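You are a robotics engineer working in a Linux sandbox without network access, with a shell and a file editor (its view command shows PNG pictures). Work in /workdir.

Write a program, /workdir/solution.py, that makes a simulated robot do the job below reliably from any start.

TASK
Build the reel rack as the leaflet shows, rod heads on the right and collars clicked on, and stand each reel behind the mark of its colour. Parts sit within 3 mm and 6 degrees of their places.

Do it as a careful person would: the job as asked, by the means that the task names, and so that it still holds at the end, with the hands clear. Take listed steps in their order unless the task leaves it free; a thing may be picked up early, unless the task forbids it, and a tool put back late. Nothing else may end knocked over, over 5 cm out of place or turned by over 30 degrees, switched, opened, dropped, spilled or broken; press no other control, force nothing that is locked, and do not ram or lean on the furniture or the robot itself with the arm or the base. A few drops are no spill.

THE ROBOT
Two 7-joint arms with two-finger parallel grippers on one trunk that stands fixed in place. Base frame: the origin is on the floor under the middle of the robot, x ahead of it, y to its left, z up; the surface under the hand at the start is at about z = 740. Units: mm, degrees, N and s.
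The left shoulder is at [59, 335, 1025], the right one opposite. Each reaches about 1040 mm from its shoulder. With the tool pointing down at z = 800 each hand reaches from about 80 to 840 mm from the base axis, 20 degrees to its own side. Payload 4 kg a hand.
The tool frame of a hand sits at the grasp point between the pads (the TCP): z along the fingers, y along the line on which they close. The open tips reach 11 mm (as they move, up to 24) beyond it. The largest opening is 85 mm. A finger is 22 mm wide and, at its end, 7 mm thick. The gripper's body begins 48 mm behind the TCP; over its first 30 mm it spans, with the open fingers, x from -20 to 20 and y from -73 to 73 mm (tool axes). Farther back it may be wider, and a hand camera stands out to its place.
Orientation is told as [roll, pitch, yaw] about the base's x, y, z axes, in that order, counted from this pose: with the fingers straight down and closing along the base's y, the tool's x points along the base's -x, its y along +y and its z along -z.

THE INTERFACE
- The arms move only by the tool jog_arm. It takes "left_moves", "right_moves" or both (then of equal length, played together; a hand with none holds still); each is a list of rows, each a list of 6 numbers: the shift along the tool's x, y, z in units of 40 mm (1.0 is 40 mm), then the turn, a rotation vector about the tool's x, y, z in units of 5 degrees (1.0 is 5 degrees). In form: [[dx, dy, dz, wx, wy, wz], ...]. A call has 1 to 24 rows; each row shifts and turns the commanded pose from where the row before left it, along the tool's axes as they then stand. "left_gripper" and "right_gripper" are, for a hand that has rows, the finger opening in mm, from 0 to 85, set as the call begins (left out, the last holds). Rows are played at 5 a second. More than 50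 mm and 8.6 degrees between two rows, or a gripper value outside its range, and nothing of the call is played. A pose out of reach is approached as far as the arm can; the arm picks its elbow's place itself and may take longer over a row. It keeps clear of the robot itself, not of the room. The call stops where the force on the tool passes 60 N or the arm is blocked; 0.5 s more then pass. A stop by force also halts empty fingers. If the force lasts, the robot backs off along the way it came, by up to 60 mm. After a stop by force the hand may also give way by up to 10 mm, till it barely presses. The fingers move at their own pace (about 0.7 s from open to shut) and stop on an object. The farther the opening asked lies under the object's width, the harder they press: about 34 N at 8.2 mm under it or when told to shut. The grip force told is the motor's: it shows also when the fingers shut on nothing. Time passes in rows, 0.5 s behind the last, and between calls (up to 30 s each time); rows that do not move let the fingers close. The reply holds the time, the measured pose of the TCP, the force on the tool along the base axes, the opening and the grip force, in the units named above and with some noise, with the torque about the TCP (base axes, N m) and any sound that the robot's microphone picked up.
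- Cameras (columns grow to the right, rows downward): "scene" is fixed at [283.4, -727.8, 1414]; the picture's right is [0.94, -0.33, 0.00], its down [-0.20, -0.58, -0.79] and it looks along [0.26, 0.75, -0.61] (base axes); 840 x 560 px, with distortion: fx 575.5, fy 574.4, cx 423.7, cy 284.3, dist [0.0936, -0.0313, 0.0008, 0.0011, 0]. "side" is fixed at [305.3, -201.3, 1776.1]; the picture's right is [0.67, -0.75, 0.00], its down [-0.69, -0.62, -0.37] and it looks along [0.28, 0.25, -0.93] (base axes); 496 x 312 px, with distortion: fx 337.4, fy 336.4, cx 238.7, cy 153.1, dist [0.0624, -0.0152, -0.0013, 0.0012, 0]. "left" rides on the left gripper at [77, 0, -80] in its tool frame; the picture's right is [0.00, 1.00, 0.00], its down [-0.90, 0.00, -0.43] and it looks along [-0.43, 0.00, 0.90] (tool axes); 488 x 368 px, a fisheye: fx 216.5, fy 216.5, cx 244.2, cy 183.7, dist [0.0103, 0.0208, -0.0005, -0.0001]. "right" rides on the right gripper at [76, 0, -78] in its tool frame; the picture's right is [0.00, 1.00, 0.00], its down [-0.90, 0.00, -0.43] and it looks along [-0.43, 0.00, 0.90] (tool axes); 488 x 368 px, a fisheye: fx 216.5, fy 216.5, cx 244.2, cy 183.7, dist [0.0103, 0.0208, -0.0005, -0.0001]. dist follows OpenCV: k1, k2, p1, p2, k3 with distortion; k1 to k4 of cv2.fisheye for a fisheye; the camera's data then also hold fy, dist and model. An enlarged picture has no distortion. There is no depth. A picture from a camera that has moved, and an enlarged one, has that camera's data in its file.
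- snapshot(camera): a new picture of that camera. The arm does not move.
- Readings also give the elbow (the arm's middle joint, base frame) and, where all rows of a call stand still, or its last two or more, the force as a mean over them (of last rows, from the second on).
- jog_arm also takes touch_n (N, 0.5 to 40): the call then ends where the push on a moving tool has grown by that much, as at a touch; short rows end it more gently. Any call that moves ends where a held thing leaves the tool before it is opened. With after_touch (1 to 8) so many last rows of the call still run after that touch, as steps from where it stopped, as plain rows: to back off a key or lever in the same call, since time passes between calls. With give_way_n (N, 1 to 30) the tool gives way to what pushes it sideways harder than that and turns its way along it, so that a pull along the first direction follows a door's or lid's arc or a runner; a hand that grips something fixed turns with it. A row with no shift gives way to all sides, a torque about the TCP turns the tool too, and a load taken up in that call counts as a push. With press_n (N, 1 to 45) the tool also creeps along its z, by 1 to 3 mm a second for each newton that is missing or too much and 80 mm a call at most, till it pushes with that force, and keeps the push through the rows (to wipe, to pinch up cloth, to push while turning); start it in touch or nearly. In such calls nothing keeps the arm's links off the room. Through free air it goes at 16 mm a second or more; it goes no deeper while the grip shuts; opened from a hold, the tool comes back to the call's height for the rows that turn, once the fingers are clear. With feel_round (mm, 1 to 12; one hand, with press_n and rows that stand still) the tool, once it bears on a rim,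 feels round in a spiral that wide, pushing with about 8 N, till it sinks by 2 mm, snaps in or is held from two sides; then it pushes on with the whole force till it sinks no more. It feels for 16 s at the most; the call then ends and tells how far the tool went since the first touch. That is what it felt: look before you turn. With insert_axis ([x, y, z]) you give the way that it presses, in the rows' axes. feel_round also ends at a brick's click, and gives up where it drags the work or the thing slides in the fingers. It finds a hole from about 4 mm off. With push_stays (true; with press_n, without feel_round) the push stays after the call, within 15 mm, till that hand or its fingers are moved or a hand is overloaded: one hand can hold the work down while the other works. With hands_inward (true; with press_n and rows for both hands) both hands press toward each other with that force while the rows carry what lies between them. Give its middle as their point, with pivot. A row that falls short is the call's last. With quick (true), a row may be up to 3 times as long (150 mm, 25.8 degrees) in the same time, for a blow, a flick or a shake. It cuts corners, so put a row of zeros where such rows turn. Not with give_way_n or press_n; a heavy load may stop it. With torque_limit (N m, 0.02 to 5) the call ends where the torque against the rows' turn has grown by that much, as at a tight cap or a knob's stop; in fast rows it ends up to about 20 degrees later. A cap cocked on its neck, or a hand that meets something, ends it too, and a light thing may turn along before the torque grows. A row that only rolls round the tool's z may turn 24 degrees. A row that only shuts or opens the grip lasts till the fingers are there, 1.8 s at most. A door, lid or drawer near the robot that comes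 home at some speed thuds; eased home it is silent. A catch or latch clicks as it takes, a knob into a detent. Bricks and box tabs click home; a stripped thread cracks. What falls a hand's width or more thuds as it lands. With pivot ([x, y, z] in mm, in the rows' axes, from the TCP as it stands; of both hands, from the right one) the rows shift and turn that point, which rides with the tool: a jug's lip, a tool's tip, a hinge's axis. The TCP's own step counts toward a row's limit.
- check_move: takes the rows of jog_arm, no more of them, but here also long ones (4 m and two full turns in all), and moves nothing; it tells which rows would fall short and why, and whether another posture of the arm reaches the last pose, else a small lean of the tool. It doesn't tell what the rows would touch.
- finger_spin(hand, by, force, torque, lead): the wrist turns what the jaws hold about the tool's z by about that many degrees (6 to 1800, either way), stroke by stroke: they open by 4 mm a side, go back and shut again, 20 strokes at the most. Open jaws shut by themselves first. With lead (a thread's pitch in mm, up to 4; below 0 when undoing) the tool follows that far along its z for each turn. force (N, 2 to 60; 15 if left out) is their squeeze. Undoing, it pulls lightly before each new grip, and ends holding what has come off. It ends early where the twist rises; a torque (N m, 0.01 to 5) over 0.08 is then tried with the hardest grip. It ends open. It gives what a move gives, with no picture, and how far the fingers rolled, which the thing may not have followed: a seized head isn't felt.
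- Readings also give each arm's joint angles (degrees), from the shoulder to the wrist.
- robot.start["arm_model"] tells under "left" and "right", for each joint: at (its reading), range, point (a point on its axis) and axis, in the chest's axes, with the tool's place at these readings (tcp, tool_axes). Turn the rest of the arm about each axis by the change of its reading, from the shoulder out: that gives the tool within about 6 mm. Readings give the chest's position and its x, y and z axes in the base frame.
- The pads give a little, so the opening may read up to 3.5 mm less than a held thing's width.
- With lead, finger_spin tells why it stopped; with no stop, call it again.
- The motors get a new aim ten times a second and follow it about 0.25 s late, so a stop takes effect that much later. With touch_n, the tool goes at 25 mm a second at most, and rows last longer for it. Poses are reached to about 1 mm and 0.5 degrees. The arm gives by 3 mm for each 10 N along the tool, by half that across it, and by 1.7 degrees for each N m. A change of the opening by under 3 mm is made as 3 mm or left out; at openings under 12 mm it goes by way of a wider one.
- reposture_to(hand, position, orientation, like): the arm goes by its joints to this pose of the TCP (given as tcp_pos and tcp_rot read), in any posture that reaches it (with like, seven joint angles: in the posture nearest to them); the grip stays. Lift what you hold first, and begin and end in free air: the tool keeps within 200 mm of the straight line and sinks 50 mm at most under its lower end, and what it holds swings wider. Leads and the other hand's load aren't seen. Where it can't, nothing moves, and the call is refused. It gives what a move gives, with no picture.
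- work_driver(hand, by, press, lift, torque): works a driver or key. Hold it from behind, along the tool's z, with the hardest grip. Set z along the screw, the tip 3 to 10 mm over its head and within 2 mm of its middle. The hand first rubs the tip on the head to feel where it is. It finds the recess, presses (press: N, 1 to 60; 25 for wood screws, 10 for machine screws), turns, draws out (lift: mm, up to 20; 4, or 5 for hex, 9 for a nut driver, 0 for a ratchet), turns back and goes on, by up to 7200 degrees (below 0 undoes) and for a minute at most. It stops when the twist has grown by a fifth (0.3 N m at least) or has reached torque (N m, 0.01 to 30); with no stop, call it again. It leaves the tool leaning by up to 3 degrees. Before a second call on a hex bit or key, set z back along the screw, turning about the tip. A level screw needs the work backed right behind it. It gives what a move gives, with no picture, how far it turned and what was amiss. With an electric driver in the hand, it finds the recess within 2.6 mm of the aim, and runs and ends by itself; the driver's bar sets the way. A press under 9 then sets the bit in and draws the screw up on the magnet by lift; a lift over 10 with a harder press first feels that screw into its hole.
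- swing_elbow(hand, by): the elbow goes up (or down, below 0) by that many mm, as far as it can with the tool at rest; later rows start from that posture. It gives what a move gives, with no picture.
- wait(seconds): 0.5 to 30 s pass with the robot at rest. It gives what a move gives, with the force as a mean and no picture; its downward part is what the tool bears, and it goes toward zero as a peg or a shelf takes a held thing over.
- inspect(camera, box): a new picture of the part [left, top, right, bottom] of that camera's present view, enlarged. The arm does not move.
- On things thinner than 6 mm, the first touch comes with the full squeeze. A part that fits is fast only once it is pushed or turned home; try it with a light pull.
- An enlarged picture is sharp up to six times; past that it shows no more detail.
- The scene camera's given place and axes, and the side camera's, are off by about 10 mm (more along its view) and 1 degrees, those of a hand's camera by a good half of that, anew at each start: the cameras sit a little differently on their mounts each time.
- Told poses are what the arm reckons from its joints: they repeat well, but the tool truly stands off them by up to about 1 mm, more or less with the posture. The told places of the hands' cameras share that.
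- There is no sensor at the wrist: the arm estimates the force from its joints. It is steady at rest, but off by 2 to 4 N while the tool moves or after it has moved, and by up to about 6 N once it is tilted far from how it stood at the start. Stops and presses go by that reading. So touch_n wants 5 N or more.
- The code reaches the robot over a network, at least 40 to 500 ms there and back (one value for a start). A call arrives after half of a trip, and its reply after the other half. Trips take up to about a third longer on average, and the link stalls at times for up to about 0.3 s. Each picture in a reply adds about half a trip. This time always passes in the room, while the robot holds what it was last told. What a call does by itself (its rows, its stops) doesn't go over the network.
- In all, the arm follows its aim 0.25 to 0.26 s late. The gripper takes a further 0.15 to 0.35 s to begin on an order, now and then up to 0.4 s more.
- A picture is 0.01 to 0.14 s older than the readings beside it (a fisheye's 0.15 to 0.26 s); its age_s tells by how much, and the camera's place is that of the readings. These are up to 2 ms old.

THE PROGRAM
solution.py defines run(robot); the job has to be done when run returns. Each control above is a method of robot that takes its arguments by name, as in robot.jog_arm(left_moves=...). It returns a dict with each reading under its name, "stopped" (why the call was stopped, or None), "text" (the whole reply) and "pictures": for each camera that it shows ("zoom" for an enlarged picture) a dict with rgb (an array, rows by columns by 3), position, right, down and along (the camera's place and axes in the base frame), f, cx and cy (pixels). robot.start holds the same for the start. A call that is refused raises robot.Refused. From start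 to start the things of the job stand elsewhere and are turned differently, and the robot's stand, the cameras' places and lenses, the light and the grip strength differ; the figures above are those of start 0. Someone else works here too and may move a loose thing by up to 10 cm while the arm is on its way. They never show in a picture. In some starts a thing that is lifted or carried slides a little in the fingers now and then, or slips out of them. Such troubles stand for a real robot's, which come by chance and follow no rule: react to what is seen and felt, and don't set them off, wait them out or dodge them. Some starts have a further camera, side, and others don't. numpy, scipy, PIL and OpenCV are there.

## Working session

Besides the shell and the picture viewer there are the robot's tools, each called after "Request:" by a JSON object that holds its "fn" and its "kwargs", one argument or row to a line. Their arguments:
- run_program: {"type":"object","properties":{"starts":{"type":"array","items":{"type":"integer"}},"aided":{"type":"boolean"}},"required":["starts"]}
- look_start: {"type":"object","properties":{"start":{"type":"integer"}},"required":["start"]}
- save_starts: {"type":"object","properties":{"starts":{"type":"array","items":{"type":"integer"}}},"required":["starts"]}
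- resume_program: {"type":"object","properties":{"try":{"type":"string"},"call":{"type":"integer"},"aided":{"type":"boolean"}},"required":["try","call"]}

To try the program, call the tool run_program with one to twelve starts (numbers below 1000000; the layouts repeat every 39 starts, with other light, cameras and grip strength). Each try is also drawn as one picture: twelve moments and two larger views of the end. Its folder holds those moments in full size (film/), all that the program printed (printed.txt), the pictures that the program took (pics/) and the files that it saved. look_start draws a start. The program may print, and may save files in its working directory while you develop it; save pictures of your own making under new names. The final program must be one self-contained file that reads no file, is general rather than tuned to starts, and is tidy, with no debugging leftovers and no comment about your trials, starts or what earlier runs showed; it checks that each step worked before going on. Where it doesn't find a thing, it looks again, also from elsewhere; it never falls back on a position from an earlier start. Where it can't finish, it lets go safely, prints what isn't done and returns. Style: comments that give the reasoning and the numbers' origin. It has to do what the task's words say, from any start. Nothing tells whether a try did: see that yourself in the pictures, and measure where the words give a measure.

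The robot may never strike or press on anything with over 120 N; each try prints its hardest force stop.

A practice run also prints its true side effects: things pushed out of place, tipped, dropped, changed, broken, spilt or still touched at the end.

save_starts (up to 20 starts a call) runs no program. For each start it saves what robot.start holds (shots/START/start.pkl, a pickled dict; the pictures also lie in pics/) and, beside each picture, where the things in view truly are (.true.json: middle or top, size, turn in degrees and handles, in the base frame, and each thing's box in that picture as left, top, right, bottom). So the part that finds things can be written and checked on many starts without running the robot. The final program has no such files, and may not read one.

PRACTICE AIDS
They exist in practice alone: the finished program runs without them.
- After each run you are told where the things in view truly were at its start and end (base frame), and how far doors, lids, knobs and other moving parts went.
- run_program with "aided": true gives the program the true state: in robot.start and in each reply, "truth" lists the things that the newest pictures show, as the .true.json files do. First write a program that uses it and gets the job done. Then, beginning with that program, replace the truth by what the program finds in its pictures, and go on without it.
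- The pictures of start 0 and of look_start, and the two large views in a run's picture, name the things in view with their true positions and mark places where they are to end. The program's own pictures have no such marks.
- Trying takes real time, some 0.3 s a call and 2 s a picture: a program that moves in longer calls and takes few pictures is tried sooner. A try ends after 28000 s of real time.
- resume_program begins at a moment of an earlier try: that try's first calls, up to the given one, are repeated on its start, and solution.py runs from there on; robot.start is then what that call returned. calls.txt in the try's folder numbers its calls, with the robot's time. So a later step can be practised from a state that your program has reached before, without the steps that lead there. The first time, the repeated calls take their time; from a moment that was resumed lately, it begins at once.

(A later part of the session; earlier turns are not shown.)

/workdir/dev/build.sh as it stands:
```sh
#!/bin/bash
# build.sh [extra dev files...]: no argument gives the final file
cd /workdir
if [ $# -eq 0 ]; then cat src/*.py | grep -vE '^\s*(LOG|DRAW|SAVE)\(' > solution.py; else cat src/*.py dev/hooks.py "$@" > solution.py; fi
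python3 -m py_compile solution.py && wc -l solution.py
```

View /workdir/runs/039_start118/film.png

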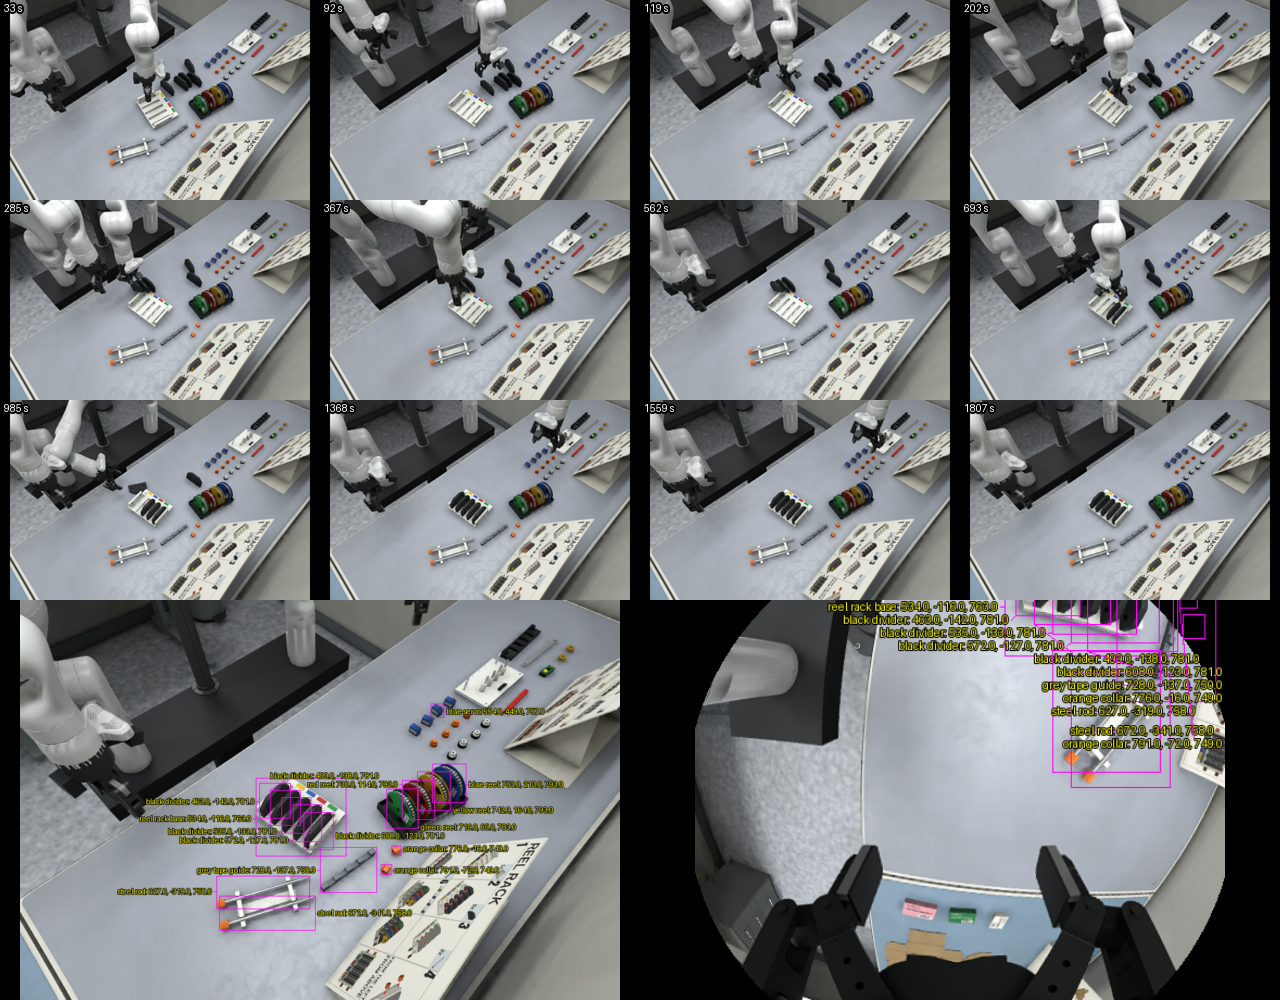

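Request:
{"fn": "run_program", "kwargs": {
  "starts": [118,513,553,432]
}}

```text
start 118: the program ran to its end; ended at 946 s after 518 calls; force stops 0; side effects: none; picture: runs/040_start118/film.png
truly, at the start (base frame, mm): reel rack base middle [564.0, -96.0, 763.0], turned 167.0 degrees; black divider middle [496.0, 239.0, 771.0], turned -111.0 degrees; black divider middle [579.0, 183.0, 771.0], turned -90.0 degrees; black divider middle [543.0, 145.0, 771.0], turned -93.0 degrees; black divider middle [544.0, 110.0, 771.0], turned -91.0 degrees; black divider middle [511.0, 32.0, 771.0], turned -93.0 degrees; steel rod middle [627.0, -319.0, 758.0], turned -29.0 degrees; steel rod middle [672.0, -341.0, 758.0], turned -29.0 degrees; grey tape guide middle [728.0, -137.0, 750.0], turned 82.0 degrees; blue reel middle [753.0, 213.0, 793.0], turned 23.0 degrees; yellow reel middle [742.0, 164.0, 793.0], turned 23.0 degrees; red reel middle [730.0, 114.0, 793.0], turned 23.0 degrees; green reel middle [719.0, 65.0, 793.0], turned 23.0 degrees; orange collar middle [776.0, -16.0, 749.0], turned 58.0 degrees; orange collar middle [791.0, -72.0, 749.0], turned 88.0 degrees; blue servo middle [557.0, 337.0, 757.0], turned -93.0 degrees
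truly, at the end (base frame, mm): reel rack base middle [405.0, -99.0, 763.0], turned -90.0 degrees; black divider middle [421.0, -173.0, 781.0], turned -90.0 degrees; black divider middle [421.0, -136.0, 781.0], turned -90.0 degrees; black divider middle [421.0, -100.0, 781.0], turned -90.0 degrees; black divider middle [421.0, -62.0, 781.0], turned -90.0 degrees; black divider middle [421.0, -26.0, 781.0], turned -90.0 degrees; steel rod middle [455.0, -102.0, 773.0], turned 0.0 degrees; steel rod middle [387.0, -102.0, 773.0], turned 0.0 degrees; grey tape guide middle [355.0, -99.0, 768.0], turned -90.0 degrees; blue reel middle [421.0, -117.0, 816.0], turned 180.0 degrees; yellow reel middle [421.0, -156.0, 816.0], turned -179.0 degrees; red reel middle [421.0, -81.0, 816.0], turned 180.0 degrees; green reel middle [421.0, -45.0, 816.0], turned 180.0 degrees; orange collar middle [388.0, 3.0, 773.0], turned 0.0 degrees; orange collar middle [456.0, 3.0, 773.0], turned 0.0 degrees; blue servo middle [554.0, 449.0, 757.0], turned -97.0 degrees
placing the base: stopped in row 19 (right hand): the held thing left the tool; the commanded pose is now the measured one
yellow reel: stopped in row 5 (left hand): the held thing left the tool; the commanded pose is now the measured one
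undone [] checked True
cpu 100

start 513: the program ran to its end; ended at 770 s after 456 calls; force stops 0; side effects: none; picture: runs/040_start513/film.png
truly, at the start (base frame, mm): reel rack base middle [439.0, -51.0, 763.0], turned -25.0 degrees; black divider middle [499.0, 305.0, 771.0], turned -75.0 degrees; black divider middle [490.0, 242.0, 771.0], turned -95.0 degrees; black divider middle [472.0, 190.0, 771.0], turned -89.0 degrees; black divider middle [485.0, 155.0, 771.0], turned -87.0 degrees; black divider middle [493.0, 83.0, 771.0], turned -96.0 degrees; steel rod middle [538.0, -370.0, 758.0], turned -12.0 degrees; steel rod middle [588.0, -379.0, 758.0], turned -12.0 degrees; grey tape guide middle [605.0, -54.0, 750.0], turned -83.0 degrees; blue reel middle [662.0, 292.0, 793.0], turned 38.0 degrees; yellow reel middle [663.0, 241.0, 793.0], turned 38.0 degrees; red reel middle [665.0, 190.0, 793.0], turned 38.0 degrees; green reel middle [667.0, 139.0, 793.0], turned 38.0 degrees; orange collar middle [675.0, -116.0, 749.0], turned 107.0 degrees; orange collar middle [603.0, 63.0, 749.0], turned 48.0 degrees; rod rest middle [563.0, -375.0, 750.0], turned -100.0 degrees
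truly, at the end (base frame, mm): reel rack base middle [404.0, -101.0, 763.0], turned -90.0 degrees; black divider middle [420.0, -175.0, 781.0], turned -90.0 degrees; black divider middle [421.0, -138.0, 781.0], turned -90.0 degrees; black divider middle [421.0, -101.0, 781.0], turned -90.0 degrees; black divider middle [421.0, -64.0, 781.0], turned -90.0 degrees; black divider middle [421.0, -27.0, 781.0], turned -90.0 degrees; steel rod middle [454.0, -104.0, 773.0], turned 0.0 degrees; steel rod middle [386.0, -104.0, 773.0], turned 0.0 degrees; grey tape guide middle [354.0, -101.0, 768.0], turned 90.0 degrees; blue reel middle [420.0, -120.0, 816.0], turned 124.0 degrees; yellow reel middle [420.0, -157.0, 816.0], turned 180.0 degrees; red reel middle [420.0, -82.0, 816.0], turned -4.0 degrees; green reel middle [420.0, -45.0, 816.0], turned -180.0 degrees; orange collar middle [454.0, 1.0, 773.0], turned 0.0 degrees; orange collar middle [386.0, 1.0, 773.0], turned 0.0 degrees; blue servo middle [510.0, 443.0, 757.0], turned -81.0 degrees
undone [] checked True
cpu 57

start 553: the program ran to its end; ended at 799 s after 454 calls; force stops 0; side effects: none; picture: runs/040_start553/film.png
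truly, at the start (base frame, mm): reel rack base middle [478.0, 53.0, 763.0], turned -60.0 degrees; black divider middle [524.0, 451.0, 771.0], turned -63.0 degrees; black divider middle [523.0, 394.0, 771.0], turned -84.0 degrees; black divider middle [405.0, 258.0, 771.0], turned -127.0 degrees; black divider middle [540.0, 211.0, 771.0], turned -91.0 degrees; black divider middle [519.0, 282.0, 771.0], turned -104.0 degrees; steel rod middle [691.0, -142.0, 758.0], turned 1.0 degrees; steel rod middle [741.0, -140.0, 758.0], turned 1.0 degrees; grey tape guide middle [667.0, 150.0, 750.0], turned -85.0 degrees; blue reel middle [717.0, 442.0, 793.0], turned 26.0 degrees; yellow reel middle [707.0, 392.0, 793.0], turned 26.0 degrees; red reel middle [698.0, 342.0, 793.0], turned 26.0 degrees; green reel middle [689.0, 293.0, 793.0], turned 26.0 degrees; orange collar middle [743.0, 168.0, 749.0], turned 82.0 degrees; orange collar middle [636.0, -1.0, 749.0], turned 86.0 degrees; blue servo middle [507.0, 537.0, 757.0], turned -93.0 degrees
truly, at the end (base frame, mm): reel rack base middle [404.0, -101.0, 763.0], turned -90.0 degrees; black divider middle [422.0, -175.0, 781.0], turned -90.0 degrees; black divider middle [421.0, -138.0, 781.0], turned -90.0 degrees; black divider middle [421.0, -64.0, 781.0], turned -90.0 degrees; black divider middle [421.0, -27.0, 781.0], turned -90.0 degrees; black divider middle [421.0, -101.0, 781.0], turned -90.0 degrees; steel rod middle [455.0, -104.0, 773.0], turned -180.0 degrees; steel rod middle [387.0, -104.0, 773.0], turned -180.0 degrees; grey tape guide middle [354.0, -102.0, 768.0], turned 90.0 degrees; blue reel middle [421.0, -120.0, 816.0], turned 145.0 degrees; yellow reel middle [421.0, -156.0, 816.0],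 turned -8.0 degrees; red reel middle [421.0, -82.0, 816.0], turned 0.0 degrees; green reel middle [420.0, -46.0, 816.0], turned -180.0 degrees; orange collar middle [386.0, 1.0, 773.0], turned 1.0 degrees; orange collar middle [454.0, 1.0, 773.0], turned 1.0 degrees; blue servo middle [507.0, 537.0, 757.0], turned -93.0 degrees
undone [] checked True
cpu 51

start 432: the program ran to its end; ended at 763 s after 436 calls; force stops 0; side effects: none; picture: runs/040_start432/film.png
truly, at the start (base frame, mm): reel rack base middle [461.0, -25.0, 763.0], turned 147.0 degrees; black divider middle [541.0, 364.0, 771.0], turned -96.0 degrees; black divider middle [467.0, 274.0, 771.0], turned -92.0 degrees; black divider middle [536.0, 234.0, 771.0], turned -89.0 degrees; black divider middle [407.0, 143.0, 771.0], turned -127.0 degrees; black divider middle [564.0, 121.0, 771.0], turned -81.0 degrees; steel rod middle [626.0, -294.0, 758.0], turned 0.0 degrees; steel rod middle [676.0, -292.0, 758.0], turned 0.0 degrees; grey tape guide middle [637.0, -28.0, 750.0], turned -93.0 degrees; blue reel middle [688.0, 337.0, 793.0], turned 41.0 degrees; yellow reel middle [693.0, 287.0, 793.0], turned 41.0 degrees; red reel middle [697.0, 236.0, 793.0], turned 41.0 degrees; green reel middle [701.0, 186.0, 793.0], turned 41.0 degrees; orange collar middle [701.0, 124.0, 749.0], turned 81.0 degrees; orange collar middle [678.0, -49.0, 749.0], turned 103.0 degrees; rod rest middle [651.0, -294.0, 750.0], turned -88.0 degrees
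truly, at the end (base frame, mm): reel rack base middle [405.0, -100.0, 763.0], turned -90.0 degrees; black divider middle [422.0, -173.0, 781.0], turned -90.0 degrees; black divider middle [422.0, -137.0, 781.0], turned -90.0 degrees; black divider middle [422.0, -100.0, 781.0], turned -91.0 degrees; black divider middle [422.0, -63.0, 781.0], turned -90.0 degrees; black divider middle [422.0, -27.0, 781.0], turned -91.0 degrees; steel rod middle [456.0, -103.0, 773.0], turned 180.0 degrees; steel rod middle [388.0, -102.0, 773.0], turned 180.0 degrees; grey tape guide middle [356.0, -100.0, 768.0], turned 89.0 degrees; blue reel middle [422.0, -119.0, 816.0], turned 180.0 degrees; yellow reel middle [422.0, -155.0, 816.0], turned 32.0 degrees; red reel middle [422.0, -81.0, 816.0], turned 180.0 degrees; green reel middle [422.0, -44.0, 816.0], turned 180.0 degrees; orange collar middle [388.0, 3.0, 773.0], turned 180.0 degrees; orange collar middle [456.0, 2.0, 773.0], turned 179.0 degrees; blue servo middle [507.0, 437.0, 757.0], turned -93.0 degrees
undone [] checked True
cpu 53
```

```bash
cd /workdir; cat dev/slips.py; python3 dev/slips.py 14 | cut -c1-200 | tail -70; cat dev/exp_flat.py
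```

```text
import re,glob,sys,collections
n=collections.Counter(); s=collections.Counter()
for f in sorted(glob.glob('/workdir/runs/0[1-9]*/log.txt')):
    run=f.split('/')[-2]
    if int(run[:3])<int(sys.argv[1]): continue
    L=open(f,errors='ignore').read().split('\n'); grip=[0,0,0]; kind=k=None
    for i,l in enumerate(L):
        m=re.search(r'MOVE pick/set_grip moves=1 gripper=0.0 \w \[(.*?)\]',l)
        if m: grip=eval(m[1]); t0=float(re.match(r'\[\d+ (\d+)s',l)[1]); first=True
        m=re.search(r'\] carry (\w+)',l)
        if m: kind=m[1]; k='reel' if kind in('red','green','blue','yellow') else kind; n[k]+=1
        if 'left the tool' in l and 'MOVE' in l:
            p=eval(re.search(r'[lr] (\[.*?\])',l)[1]); s[k]+=1
            st=next((x for x in L[i:i+120] if '] study' in x),'')
            st=re.sub(r'np.float64|array| ','',st); m=re.search(r'\]\[(\(.*?\),[\d.]+\))',st)
            if len(sys.argv)<3 or k==sys.argv[2]: print(run,kind,'row',re.search(r'row (\d+)',l)[1],'lift %.0f'%(p[2]-grip[2]),'way %.0f'%((p[0]-grip[0])**2+(p[1]-grip[1])**2)**.5,'at',[round(x) for x in p[:2]],m and m[1])
print(n,s)
014_start0 base row 13 lift 14 way 41 at [427, -82] None
014_start0 divider row 8 lift 49 way 359 at [444, -137] (0,([490.,-137.,787.]),0.99)
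014_start6 divider row 5 lift 61 way 1 at [500, 305] (0,([499.,304.,771.]),1.0)
014_start6 yellow row 21 lift 30 way 238 at [601, 10] (0,([612.,55.,791.]),1.0)
015_start12 divider row 7 lift 57 way 21 at [545, 208] (0,([476.,277.,771.]),1.0)
015_start7 rod row 11 lift 23 way 206 at [527, -364] (0,([439.,-310.,742.]),0.79)
016_start0 divider row 18 lift 32 way 232 at [552, 127] (0,([551.,161.,770.]),1.0)
016_start12 divider row 15 lift 32 way 153 at [538, 38] (0,([534.,71.,771.]),1.0)
016_start13 divider row 5 lift 62 way 0 at [511, 99] (0,([509.,98.,771.]),0.99)
016_start13 collar row 24 lift 17 way 317 at [497, 57] (0,([528.,39.,745.]),1.0)
016_start13 yellow row 12 lift 85 way 382 at [534, -156] (0,([532.,-160.,791.]),1.0)
016_start7 divider row 17 lift 31 way 212 at [534, 70] (0,([533.,104.,771.]),1.0)
016_start7 divider row 11 lift 31 way 111 at [542, -7] (0,([542.,28.,771.]),1.0)
016_start7 green row 12 lift 30 way 97 at [654, 203] (0,([662.,233.,791.]),1.0)
017_start14 collar row 10 lift 18 way 101 at [419, 54] (0,([438.,65.,749.]),1.0)
017_start15 divider row 23 lift 32 way 312 at [526, 158] (0,([529.,193.,771.]),1.0)
018_start20 divider row 22 lift 30 way 192 at [537, -28] (0,([537.,4.,771.]),1.0)
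018_start20 divider row 24 lift 32 way 323 at [538, 47] (0,([538.,78.,771.]),1.0)
018_start21 divider row 20 lift 32 way 263 at [541, 72] (0,([542.,106.,771.]),1.0)
019_start23 green row 12 lift 30 way 107 at [670, 124] (0,([686.,152.,791.]),1.0)
019_start42 collar row 16 lift 16 way 190 at [505, 42] (0,([527.,33.,749.]),0.99)
019_start42 blue row 5 lift 58 way 1 at [689, 336] (0,([678.,336.,791.]),1.0)
019_start42 yellow row 13 lift 59 way 444 at [533, -129] (0,([538.,-81.,791.]),1.0)
019_start48 divider row 7 lift 36 way 429 at [544, -148] (0,([542.,-113.,771.]),1.0)
019_start48 rod row 4 lift 48 way 0 at [728, -341] (0,([727.,-235.,747.]),0.87)
022_start41 base row 24 lift 15 way 31 at [412, -100] None
022_start41 rod row 19 lift 22 way 208 at [408, -440] (0,([454.,-334.,747.]),0.86)
022_start45 collar row 13 lift 18 way 109 at [500, 98] (0,([497.,85.,749.]),1.0)
022_start46 divider row 23 lift 32 way 281 at [541, 13] (0,([531.,46.,771.]),1.0)
022_start46 collar row 11 lift 18 way 118 at [396, 37] (0,([402.,33.,749.]),1.0)
022_start46 blue row 5 lift 58 way 1 at [717, 442] (0,([720.,447.,793.]),1.0)
022_start46 blue row 6 lift 59 way 4 at [715, 446] (1,([725.,484.,773.]),0.99)
022_start48 divider row 22 lift 32 way 285 at [543, -97] (0,([542.,-62.,771.]),1.0)
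022_start48 collar row 4 lift 16 way 308 at [499, 139] (0,([497.,146.,749.]),1.0)
022_start48 green row 15 lift 29 way 144 at [689, 66] (0,([700.,111.,793.]),1.0)
022_start48 yellow row 6 lift 61 way 9 at [712, 296] (0,([717.,308.,793.]),1.0)
023_start54 collar row 19 lift 18 way 49 at [456, 69] (0,([453.,78.,749.]),1.0)
023_start54 collar row 4 lift 24 way 64 at [404, 32] (1,([400.,4.,748.]),1.0)
026_start50 base row 20 lift 790 way 420 at [408, -101] None
026_start57 divider row 14 lift 836 way 579 at [555, 166] (0,([559.,199.,771.]),1.0)
026_start57 rod row 1 lift 798 way 642 at [472, -436] (0,([472.,-333.,747.]),0.85)
026_start57 collar row 8 lift 783 way 448 at [443, 64] (0,([463.,81.,749.]),1.0)
026_start59 divider row 4 lift 846 way 425 at [413, -100] (0,([412.,-100.,780.]),0.83)
026_start59 divider row 11 lift 838 way 570 at [513, 249] (0,([511.,283.,771.]),1.0)
026_start59 collar row 16 lift 790 way 378 at [376, 33] (0,([378.,21.,749.]),0.99)
026_start59 yellow row 10 lift 884 way 665 at [640, 179] (0,([700.,203.,791.]),0.98)
028_start56 green row 1 lift 766 way 507 at [480, 162] None
029_start81 divider row 14 lift 852 way 571 at [544, -172] (0,([544.,-137.,771.]),1.0)
029_start81 red row 24 lift 870 way 577 at [576, -28] (0,([527.,10.,791.]),0.99)
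029_start81 blue row 16 lift 870 way 619 at [544, 296] (0,([554.,332.,793.]),1.0)
030_start87 None row 1 lift 781 way 564 at [554, -103] None
030_start87 divider row 16 lift 837 way 561 at [536, 166] (0,([530.,201.,771.]),1.0)
031_start92 green row 18 lift 869 way 595 at [595, 0] (0,([630.,34.,792.]),0.99)
031_start97 base row 9 lift 786 way 476 at [466, -94] None
032_start119 rod row 10 lift 806 way 679 at [530, -425] (0,([599.,-325.,761.]),0.91)
037_start118 divider row 8 lift 853 way 573 at [547, -172] (2,([547.,-134.,746.]),1.0)
039_start118 divider row 10 lift 855 way 415 at [388, -146] (2,([390.,-81.,746.]),0.96)
039_start118 divider row 14 lift 837 way 484 at [480, 56] (0,([501.,82.,771.]),1.0)
040_start118 base row 19 lift 789 way 419 at [407, -99] None
040_start118 yellow row 5 lift 884 way 749 at [732, 160] (0,([736.,161.,793.]),1.0)
Counter({'divider': 506, 'reel': 351, 'collar': 328, 'rod': 189, 'base': 99, 'guide': 96}) Counter({'divider': 23, 'reel': 16, 'collar': 10, 'base': 5, 'rod': 5, None: 1})
def topple(job,seat,at,yaw,lean=40):
    job.fetch(seat); load,hand=job.load,job.load.hand
    best=None
    for y in (yaw,yaw+180):
      for s in (1,-1):
        lie=Lie(load.kind,turn(Y,s*lean),2); p=Part(lie,level((*at,TABLE),y))
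        for T in twins(load.kind,p.T):
            tool=T@inv(load.in_hand)
            if hand.can_take(tool) and hand.can_take(backed_off(tool,40)) and best is None: best=tool
    job.carry(shifted(best,Z*30)); hand.move(best,step=4,rest=1); hand.set_grip(85); hand.move(backed_off(hand.aim,60))
    job.in_work=Part(load.part.lie,level((*at,TABLE),0)); job.load=None; job.disturbed.add(seat.kind)
def run(robot):
    job=RESUME(robot); _state['job']=job
    try:
        seat=SEATS[-4]
        if seat.kind not in job.disturbed:
            topple(job,seat,(520,110),90)
            job.recover(seat,1); SAVE(job,'flat')
        job.fetch(seat); print('fetched',job.load.T[:3,3])
    except Exception as e:
        LOG(_tb.format_exc()); print('FAIL',_state['n'],repr(e)[:200])
```

```bash
cd /workdir; ls runs | grep -E "^02[4-8]|^03[3-6]"; grep -n -A6 "^OTHER_GRIPS" runs/028_start56/solution.py | tail -3 | cut -c1-200;  grep -n -A12 "^OTHER_GRIPS" runs/028_start56/solution.py | tail -6 | cut -c1-200; tail -32 runs/028_start56/log.txt | cut -c1-230
```

```text
025_start54
026_start395
026_start50
026_start56
026_start57
026_start58
026_start59
026_start60
026_start61
027_start56
028_start56
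1166-    "collar": [Grip(Y, (0, 0, 0), 2 * COLLAR_RADIUS, 27, 7.2, 12, lean=54, roll=12),
1167-               Grip(X, (0, 0, 0), COLLAR_LENGTH, 24, 7.2, 6, roll=6)],
1168-    "guide": [Grip(Y, (0, 0, 10), 14.2, 23, 6), Grip(X, (0, 0, 16), TOOTH, 23, 3.6, 11, floor=4, lean=48)],
1169-    # A reel that lies flat is wider than the hand opens: it is pinched across a chord, as near its middle as can be.
1170-    **{colour: GRIPS[colour] + [Grip(np.cross(X, out), 34 * out, 82, 85, 0, lean=48, inward=True) for out in ring(0, 1, n=12)]
1171-       for colour in COLOURS}}
1172-
1173-
1174-class Load(Body):
[384 754s] grasp right [-0. 36. -0.] width 82
[385 757s] MOVE pick/set_grip moves=1 gripper=85.0 r [425.9, 183.9, 843.5] [0.1, 36.0, 156.0] F[0.0, -0.4, 0.6] g85.1/0 q[76, 57, 10, 64, 30, 65, -108] 
[386 758s] MOVE pick/travel moves=3 gripper=85.0 r [465.0, 166.9, 785.2] [0.3, 36.0, 156.9] F[-0.8, 0.9, -0.2] g85.1/0 q[72, 61, 11, 67, 32, 57, -109] 
[387 758s] photo right pick/look/_photo2 f=572
[387 758s] second look green 1.00
[388 760s] MOVE pick/pinch touch_n=9.0 moves=8 r [482.0, 159.3, 761.2] [0.4, 36.1, 156.9] F[-1.9, 0.4, 1.9] g85.1/2 q[71, 64, 12, 66, 32, 54, -109] 
[389 764s] MOVE pinch/set_grip moves=1 gripper=0.0 r [480.2, 162.5, 765.6] [-0.2, 36.1, 157.0] F[-1.6, 0.1, 0.9] g0.0/36 q[71, 63, 12, 67, 32, 54, -109] stopped in row 1 (right hand): the held thing left the tool; the commanded po
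[389 764s] Traceback (most recent call last):
  File "solution.py", line 2144, in run
    job.fetch(seat); print('fetched',job.load.T[:3,3])
    ~~~~~~~~~^^^^^^
  File "solution.py", line 1736, in fetch
    laid = self.relay(part, self.resting_places(part, seat, max(part.lie.steps - 1, 0)))
  File "solution.py", line 1682, in relay
    if not self.pick(part, lambda: self.plan_relay(part, places)):
           ~~~~~~~~~^^^^^^^^^^^^^^^^^^^^^^^^^^^^^^^^^^^^^^^^^^^^^
  File "solution.py", line 1530, in pick
    self.pinch(load)
    ~~~~~~~~~~^^^^^^
  File "solution.py", line 1502, in pinch
    hand.set_grip(0)
    ~~~~~~~~~~~~~^^^
  File "solution.py", line 940, in set_grip
    self.move(grip=gap, rest=1)  # a lone still row lasts till the fingers are there
    ~~~~~~~~~^^^^^^^^^^^^^^^^^^
  File "solution.py", line 937, in move
    return self.rig.play({self: poses}, {self: grip}, **options)
           ~~~~~~~~~~~~~^^^^^^^^^^^^^^^^^^^^^^^^^^^^^^^^^^^^^^^^
  File "solution.py", line 1038, in play
    raise Setback(stopped)
<run_path>.Setback: stopped in row 1 (right hand): the held thing left the tool; the commanded pose is now the measured one
```

```bash
cd /workdir; cat runs/0{26,29,30,31,32,40}_*/printed.txt | grep -v "^undone\|^cpu" | sed -E 's/^[a-z 0-9]*: //; s/row [0-9]+ \([a-z]+ hand\)/row N/; s/[0-9.]+/N/g' | cut -c1-90 | sort | uniq -c | sort -rn; grep -l "rack is not" runs/*/printed.txt; cat src/60_hand.py src/00_doc.py
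```

```text
     18 stopped in row N: the held thing left the tool; the commanded pose is now the measured one
      9 the base has moved
      7 the collar has moved
      3 the back rod did not go in
      2 the guide is not where it seemed to be
      2 the collar is not where it seemed to be
      1 the guide has moved
      1 no guide is in sight
      1 no divider is in sight
runs/011_start5/printed.txt
runs/012_start5/printed.txt
runs/016_start13/printed.txt


# ----------------------------------------------------------------------------
# Moving the hands and taking pictures
# ----------------------------------------------------------------------------

ROW_SHIFT, ROW_TURN, MAX_ROWS = 40.0, 5.0, 24  # the units and the limit of jog_arm's rows
FAST, CARRY, SLOW = 45.0, 16.0, 5.0            # mm a row: empty, loaded, and near things
TURN_STEP = 8.0                                # degrees a row; 8.6 are allowed
UPPER_ARM, FOREARM, WRIST_BEHIND_TCP = 421.0, 314.0, 310.0  # from the arm's model
WRIST_REACH = 712.0                            # keeps off the stretched arm
WRIST_LEAST_X = 171.0                          # ahead of the shoulder: keeps the wrist off the trunk
SEAM = 25.0                                    # how far to keep from the ends of the last joint's turn


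class Setback(Exception):
    """A step did not go as planned and has to be looked at again."""


def camera_pose(picture):
    axes = np.column_stack([picture[key] for key in ("right", "down", "along")])
    return pose(picture["position"], Rotation.from_matrix(axes).as_matrix())


def lean_and_yaw(T):
    """A tool's axes as a yaw of the upright tool, followed by a lean (a rotation vector)."""
    lean = Rotation.align_vectors(T[:3, 2], -Z)[0]
    return lean.as_rotvec(degrees=True), heading(-lean.inv().apply(T[:3, 0]))


class Hand:
    sigma = None  # as a link in a chain, a hand is where its readings say

    def __init__(self, rig, name):
        self.rig, self.name = rig, name
        self.side = 1 if name == "left" else -1
        self.offset = np.zeros(3)  # how far the tool truly stands off its told place
        start = rig.reading
        self.shoulder = np.add(start["chest position"], start["arm_model"][name]["point"][1])
        self.lens = start["pictures"][name]
        self.cast = colour_cast(self.lens["rgb"])
        self.told_mount = inv(self.T) @ camera_pose(self.lens)
        self.mount = Link(self.told_mount)
        self.aim = self.T  # the commanded pose: rows count from it, and the robot doesn't tell it

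    def read(self, key):
        return np.array(self.rig.reading[f"{self.name}_{key}"], float)

    @property
    def T(self):
        return pose(self.read("tcp_pos") + self.offset, Rotation.from_euler("xyz", self.read("tcp_rot"), True).as_matrix() @ POINT_DOWN)

    @property
    def gap(self):
        return float(self.read("finger_gap"))

    @property
    def pinching(self):
        return bool(self.gap > 3 and self.read("grasp_force") > 5)

    def to_wrist(self, T):
        return T[:3, 3] - WRIST_BEHIND_TCP * T[:3, 2] - self.shoulder

    def stretch(self, T):
        return np.linalg.norm(self.to_wrist(T))

    def winding(self, T):
        """The tool's yaw from the arm's own direction. With the elbow up, the last joint's range
        covers 5 to 355 degrees of it: the camera can't be swung through the shoulder's side."""
        return (lean_and_yaw(T)[1] - heading(T[:3, 3] - self.shoulder)) % 360

    def can_take(self, T, slack=0):
        """Whether the arm takes the pose with its elbow up, its limits widened by the slack (mm and degrees).
        Far leaned, the wrist has to stay bent downward."""
        line, stretch, lean = self.to_wrist(T), self.stretch(T), angle_between(T[:3, 2], -Z)
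        if max(stretch - WRIST_REACH, WRIST_LEAST_X - line[0], lean - 56, abs(self.winding(T) - 180) - 180 + SEAM) > slack:
            return False
        if lean < 36 + slack:
            return True
        dip = np.degrees(np.arccos((stretch ** 2 + FOREARM ** 2 - UPPER_ARM ** 2) / (2 * stretch * FOREARM)))
        forearm = turn(np.cross(Z, line), dip) @ line
        return np.cross(forearm, T[:3, 2]) @ np.cross(Z, line) > 0 and 25 < angle_between(forearm, T[:3, 2]) < 105

    def within_reach(self, T, pivot):
        """T leaned about the pivot, wrist toward the shoulder, just as far as the reach needs."""
        axis = np.cross(Z, self.shoulder - pivot)
        for angle in range(0, 46, 3):
            leaned = pose(pivot, turn(axis, angle)) @ pose(-np.asarray(pivot)) @ T
            if self.stretch(leaned) <= WRIST_REACH:
                break
        return leaned

    def path(self, goals, step, rows=1):
        """One pose a row through the goals, so many rows to each at least, the wrist turning the way its range allows."""
        poses, here = [], self.aim
        by_joint = 180 - self.side * self.read("joint angles")[6]
        winding = by_joint + wrap(self.winding(here) - by_joint)
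        for goal in goals:
            (lean0, yaw0), (lean1, yaw1) = lean_and_yaw(here), lean_and_yaw(goal)
            swing = wrap(heading(goal[:3, 3] - self.shoulder) - heading(here[:3, 3] - self.shoulder))
            spin = wrap(yaw1 - yaw0)
            if abs(spin) > 5 or abs(swing) > 5:
                spin = self.winding(goal) - winding + swing
            winding += spin - swing
            shift = goal[:3, 3] - here[:3, 3]
            angle = np.hypot(spin, np.linalg.norm(lean1 - lean0)) * 1.04
            n = int(max(rows, np.ceil(np.linalg.norm(shift) / step), np.ceil(angle / min(TURN_STEP, step))))
            if len(poses) > 1 and step > 2 * SLOW:
                poses.append(here)  # a still row, so that the lagging arm doesn't cut the corner
            for s in np.arange(1, n + 1) / n:
                lean = Rotation.from_rotvec(lean0 + s * (lean1 - lean0), degrees=True).as_matrix()
                poses.append(pose(here[:3, 3] + s * shift, lean @ turn(Z, yaw0 + s * spin) @ POINT_DOWN))
            here = goal
        return poses

    def move(self, *goals, step=FAST, grip=None, rest=0, **options):
        """Goes through the goals and rests for so many rows. Tells whether a touch ended the move."""
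        poses = self.path(goals, step)
        poses += [poses[-1] if poses else self.aim] * rest
        return self.rig.play({self: poses}, {self: grip}, **options)

    def set_grip(self, gap):
        self.move(grip=gap, rest=1)  # a lone still row lasts till the fingers are there

    def raise_elbow(self):
        """Each turn of the wrist leaves the elbow farther to one side, in the end in the other arm's way."""
        if abs(unit(np.cross(Z, self.to_wrist(self.T))) @ (self.read("elbow") - self.shoulder)) > 70:
            self.rig.call("swing_elbow", hand=self.name, by=200)
            self.resync()

    @property
    def twisted(self):
        """Whether the shoulder, the upper arm or the wrist is turned half round. Then a joint soon meets its end."""
        angles = self.read("joint angles")
        return min(angles[1], angles[5]) < 0 or abs(angles[2]) > 110

    def untwist(self):
        """Takes the same pose with the elbow up and the joints near the middle of their ranges."""
        like = [0, 15, 0, 100, 0, 70, self.side * (180 - self.winding(self.T))]
        self.rig.call("reposture_to", hand=self.name, position=self.read("tcp_pos").tolist(),
                      orientation=self.read("tcp_rot").tolist(), like=like)
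        self.resync()

    def resync(self, share=1.0):
        """Takes the measured pose for the commanded one; the joints' friction makes it only so good."""
        self.aim = self.aim @ from_twist(share * twist(inv(self.aim) @ self.T))

    def settle(self, goal, point=(0, 0, 0), tolerance=0.35):
        """Goes to the goal, and makes up for friction till a point in the tool's axes is close to it."""
        self.move(goal, step=2 * SLOW, rest=1)
        for _ in range(3):
            if np.linalg.norm(apply(self.T, point) - apply(goal, point), axis=-1).max() < tolerance:
                break
            self.resync(0.7)
            self.move(goal, rest=1)

    def body(self, T=None, gap=None):
        return Body(make_hand(round(self.gap if gap is None else gap)), Link(self.T if T is None else T))

    def photograph(self, points, margin=10.0):
        """An enlarged picture of these points and the margin round them."""
        seen = apply(inv(self.T @ self.mount.T), points).reshape(-1, 3)
        seen = seen[:, None] + margin * np.array([X, -X, Y, -Y])
        flat = (seen[..., :2] / np.maximum(seen[..., 2:], 1.0)).reshape(-1, 2).clip(-1.3, 1.3)
        corners = grid(*np.c_[flat.min(0), flat.max(0)])
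        lens = self.lens
        K = np.array([[lens["f"], 0, lens["cx"]], [0, lens["fy"], lens["cy"]], [0, 0, 1]])
        pixels = cv2.fisheye.distortPoints(corners, K, np.asarray(lens["dist"], float))
        # inspect gives the square round the box's undistorted corners, so the inner box is enough.
        low = np.array([pixels[0, :, 0].max(), pixels[:, 0, 1].max()])
        high = np.array([pixels[1, :, 0].min(), pixels[:, 1, 1].min()])
        size = np.array(lens["rgb"].shape[1::-1])
        low = np.clip(low, 0, size - 30)
        high = np.clip(high, low + 30, size)
        picture = self.rig.call("inspect", camera=self.name, box=[int(v) for v in (*low, *np.ceil(high))])["pictures"]["zoom"]
        tool = Link(shifted(camera_pose(picture) @ inv(self.told_mount), self.offset))
        fingers = make_hand(round(self.gap) - 3 * self.pinching, camera=False)  # the pads mirror what they hold
        return View(picture, self.cast, [tool, self.mount], [Body(fingers, tool), self.rig.other(self).body()])


class Rig:
    """Both hands and the robot's latest reading."""

    def __init__(self, robot):
        self.robot, self.reading = robot, robot.start
        self.hands = self.left, self.right = Hand(self, "left"), Hand(self, "right")

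    def other(self, hand):
        return self.right if hand is self.left else self.left

    def call(self, control, **arguments):
        try:
            reply = getattr(self.robot, control)(**arguments)
        except self.robot.Refused as refusal:
            raise Setback(f"{control} was refused: {refusal}") from refusal
        if "left_tcp_pos" in reply:
            self.reading = reply
        return reply

    def play(self, paths, grips=None, pressing=False, **options):
        """Plays the hands' paths together. Tells whether a touch ended them; any other stop is a setback."""
        count = max(len(poses) for poses in paths.values())
        paths = {hand: [hand.aim] + poses + [(poses or [hand.aim])[-1]] * (count - len(poses))
                 for hand, poses in paths.items()}
        for first in range(0, count, MAX_ROWS):
            arguments = dict(options)
            for hand, poses in paths.items():
                part = poses[first:first + MAX_ROWS + 1]
                steps = np.array([twist(inv(a) @ b) for a, b in zip(part, part[1:])])
                arguments[f"{hand.name}_moves"] = (steps / np.repeat([ROW_SHIFT, ROW_TURN], 3)).round(5).tolist()
                if grips and grips.get(hand) is not None:
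                    arguments[f"{hand.name}_gripper"] = float(np.clip(grips[hand], 0, 85))
                hand.aim = part[-1]
            stopped = self.call("jog_arm", **arguments)["stopped"]
            if stopped:
                touched = "feel_round" in options or "touch_n" in options and "as much as was asked" in stopped
                for hand, poses in paths.items():
                    hand.aim = nearest_on(poses[first:first + MAX_ROWS + 1], hand.T) if touched else hand.T
                if touched:
                    return True
                raise Setback(stopped)
        for hand in paths:
            shift, angle = apart(hand.aim, hand.T)
            if not pressing:
                hand.resync(1.0 if shift > 2.5 or angle > 1.0 else 0.3)
                if shift > 12 or angle > 5:
                    raise Setback(f"the {hand.name} hand fell {shift:.0f} mm and {angle:.0f} degrees short")
        return False

    def move_both(self, left, right, step=FAST, grips=None, rest=0, **options):
        paths = {self.left: self.left.path(left, step), self.right: self.right.path(right, step)}
        longest = max(paths.values(), key=len)
        longest += longest[-1:] * rest
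        return self.play(paths, grips, **options)


def nearest_on(poses, T):
    """The pose on a path that lies nearest to T: after a touch, the commanded pose is there."""
    best = []
    for a, b in zip(poses, poses[1:]):
        way = b[:3, 3] - a[:3, 3]
        s = np.clip((T[:3, 3] - a[:3, 3]) @ way / max(way @ way, 1e-9), 0, 1)
        best.append(a @ from_twist(s * twist(inv(a) @ b)))
    return min(best, key=lambda P: np.linalg.norm(P[:3, 3] - T[:3, 3]))
"""Builds the reel rack as its leaflet shows, and stands the four reels in it.

The hands' cameras are calibrated on the rack's base. From then on every part is found by fitting its shape to the
edges in enlarged pictures. The base is brought before the robot with its marks toward it. Each further part is
picked up, measured in the fingers together with the rack, pushed into its seat by touch, and looked at there.
After any setback the hands draw back, the table is surveyed again, and the step is done anew.
"""
```

```bash
cd /workdir; for f in $(grep -l "collar has moved" runs/0{26,29,30,31,32,40}_*/printed.txt); do r=$(dirname $f); echo == $r; grep -B6 -A60 "SETBACK.*collar has moved" $r/log.txt | grep -E "find_again|second look|study" | cut -c1-170 | head -4; done; for f in $(grep -l "did not go in" runs/0{26,29,30,31,32,40}_*/printed.txt); do r=$(dirname $f); echo == $r; grep -B40 "SETBACK.*did not go in" $r/log.txt | grep -E "measure|short" | cut -c1-200 | tail -3; done
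```

```text
== runs/026_start50
[292 582s] find_again collar merit 1.00 [740.24 139.25 748.66] yaw -80.8 true None
[295 586s] second look collar 0.00
[324 673s] study collar [686.62 173.98 748.63] [(0, array([687., 173., 749.]), 0.72)] true None
[326 679s] find_again collar merit 1.00 [685.99 172.16 748.66] yaw -66.0 true None
== runs/029_start62
[240 485s] find_again collar merit 1.00 [759.21  31.83 748.66] yaw -96.0 true None
[243 488s] second look collar 0.00
[266 554s] study collar [710.19  82.69 748.72] [(0, array([710.,  83., 749.]), 0.93), (1, array([707.,  95., 774.]), 0.4)] true None
[268 560s] find_again collar merit 1.00 [710.67  84.49 748.66] yaw -70.1 true None
== runs/030_start83
[232 434s] find_again collar merit 1.00 [727.93  49.64 748.66] yaw -122.5 true None
[235 438s] second look collar 0.00
[256 498s] study collar [781.48  17.26 748.62] [(0, array([795.,  87., 749.]), 1.0), (0, array([780.,  17., 749.]), 1.0)] true None
[258 504s] find_again collar merit 1.00 [780.72  17.12 748.66] yaw -84.3 true None
== runs/030_start86
[266 502s] find_again collar merit 1.00 [743.13 -59.69 748.66] yaw -94.6 true None
[269 506s] second look collar 0.00
[291 570s] study collar [727.1   22.17 748.63] [(0, array([727.,  21., 749.]), 1.0), (1, array([724.,  33., 772.]), 0.45)] true None
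[293 576s] find_again collar merit 1.00 [726.73  21.14 748.66] yaw -82.9 true None
== runs/030_start90
[265 498s] find_again collar merit 1.00 [704.37  65.15 748.66] yaw -74.7 true None
[268 502s] second look collar 0.00
[293 573s] study collar [611.48  65.39 748.64] [(0, array([611.,  65., 749.]), 0.96)] true None
[295 581s] find_again collar merit 1.00 [610.54  66.16 748.66] yaw -38.6 true None
== runs/031_start92
[247 445s] find_again collar merit 1.00 [499.44  99.84 748.66] yaw -134.4 true None
[250 448s] second look collar 0.12
[272 509s] study collar [532.51 191.2  748.62] [(0, array([533., 191., 749.]), 1.0), (1, array([523., 184., 771.]), 0.43)] true None
[275 520s] find_again collar merit 1.00 [804.9  -43.18 748.66] yaw -99.2 true None
== runs/032_start99
[273 565s] find_again collar merit 1.00 [685.56  53.52 748.66] yaw -115.7 true None
[276 569s] second look collar 0.00
[300 642s] study collar [679.95 132.15 748.61] [(0, array([680., 133., 749.]), 0.7), (0, array([672., 126., 768.]), 0.48)] true None
[302 648s] find_again collar merit 1.00 [680.3  133.62 748.66] yaw -105.0 true None
== runs/030_start85
[218 423s] measure back rod [1. 1.] [0.89] slide [-0.02  2.53 -6.09  0.    1.14  0.06] rack [ 0.29 -3.35 -0.1   0.02  0.02 -0.13]
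[230 450s] measure back rod [1.   0.98] [0.85] slide [-0.03  2.53 -6.64  0.    1.37  0.12] rack [-0.05  0.37 -0.1   0.02  0.02 -0.12]
[237 463s] short 193.7 side [193.64  -0.05  -5.55  -0.1   -0.01  -0.06]
== runs/030_start89
[191 335s] measure back rod [1. 1.] [1.43] slide [-0.02  0.12 -2.52  0.    0.81  0.51] rack [-0.28  1.52 -0.04  0.01  0.   -0.12]
[197 355s] short 21.3 side [21.33  1.02 -0.36 -0.01  0.01 -0.14]
```

```bash
cd /workdir; dev/build.sh; grep -nE "LOG|DRAW|SAVE|TRUE|truth|open\(|pickle" solution.py; python3 -m pyflakes solution.py 2>&1 | head; awk 'length>135' solution.py | wc -l; head -30 solution.py; mkdir -p versions; cp solution.py versions/final_a.py; cp -r src versions/src_a
```

```text
2030 solution.py
python3.13: No module named pyflakes
2
"""Builds the reel rack as its leaflet shows, and stands the four reels in it.

The hands' cameras are calibrated on the rack's base. From then on every part is found by fitting its shape to the
edges in enlarged pictures. The base is brought before the robot with its marks toward it. Each further part is
picked up, measured in the fingers together with the rack, pushed into its seat by touch, and looked at there.
After any setback the hands draw back, the table is surveyed again, and the step is done anew.
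"""

import collections
import copy
import functools
import itertools

import cv2
import numpy as np
from scipy import ndimage
from scipy.spatial import ConvexHull
from scipy.spatial.transform import Rotation

# ----------------------------------------------------------------------------
# Poses: 4 x 4 matrices, in mm and degrees
# ----------------------------------------------------------------------------

X, Y, Z = np.eye(3)
POINT_DOWN = np.diag([-1.0, 1.0, -1.0])  # the tool's axes at roll = pitch = yaw = 0


def unit(v):
    v = np.asarray(v, float)
    return v / np.maximum(np.linalg.norm(v, axis=-1, keepdims=True), 1e-9)
```

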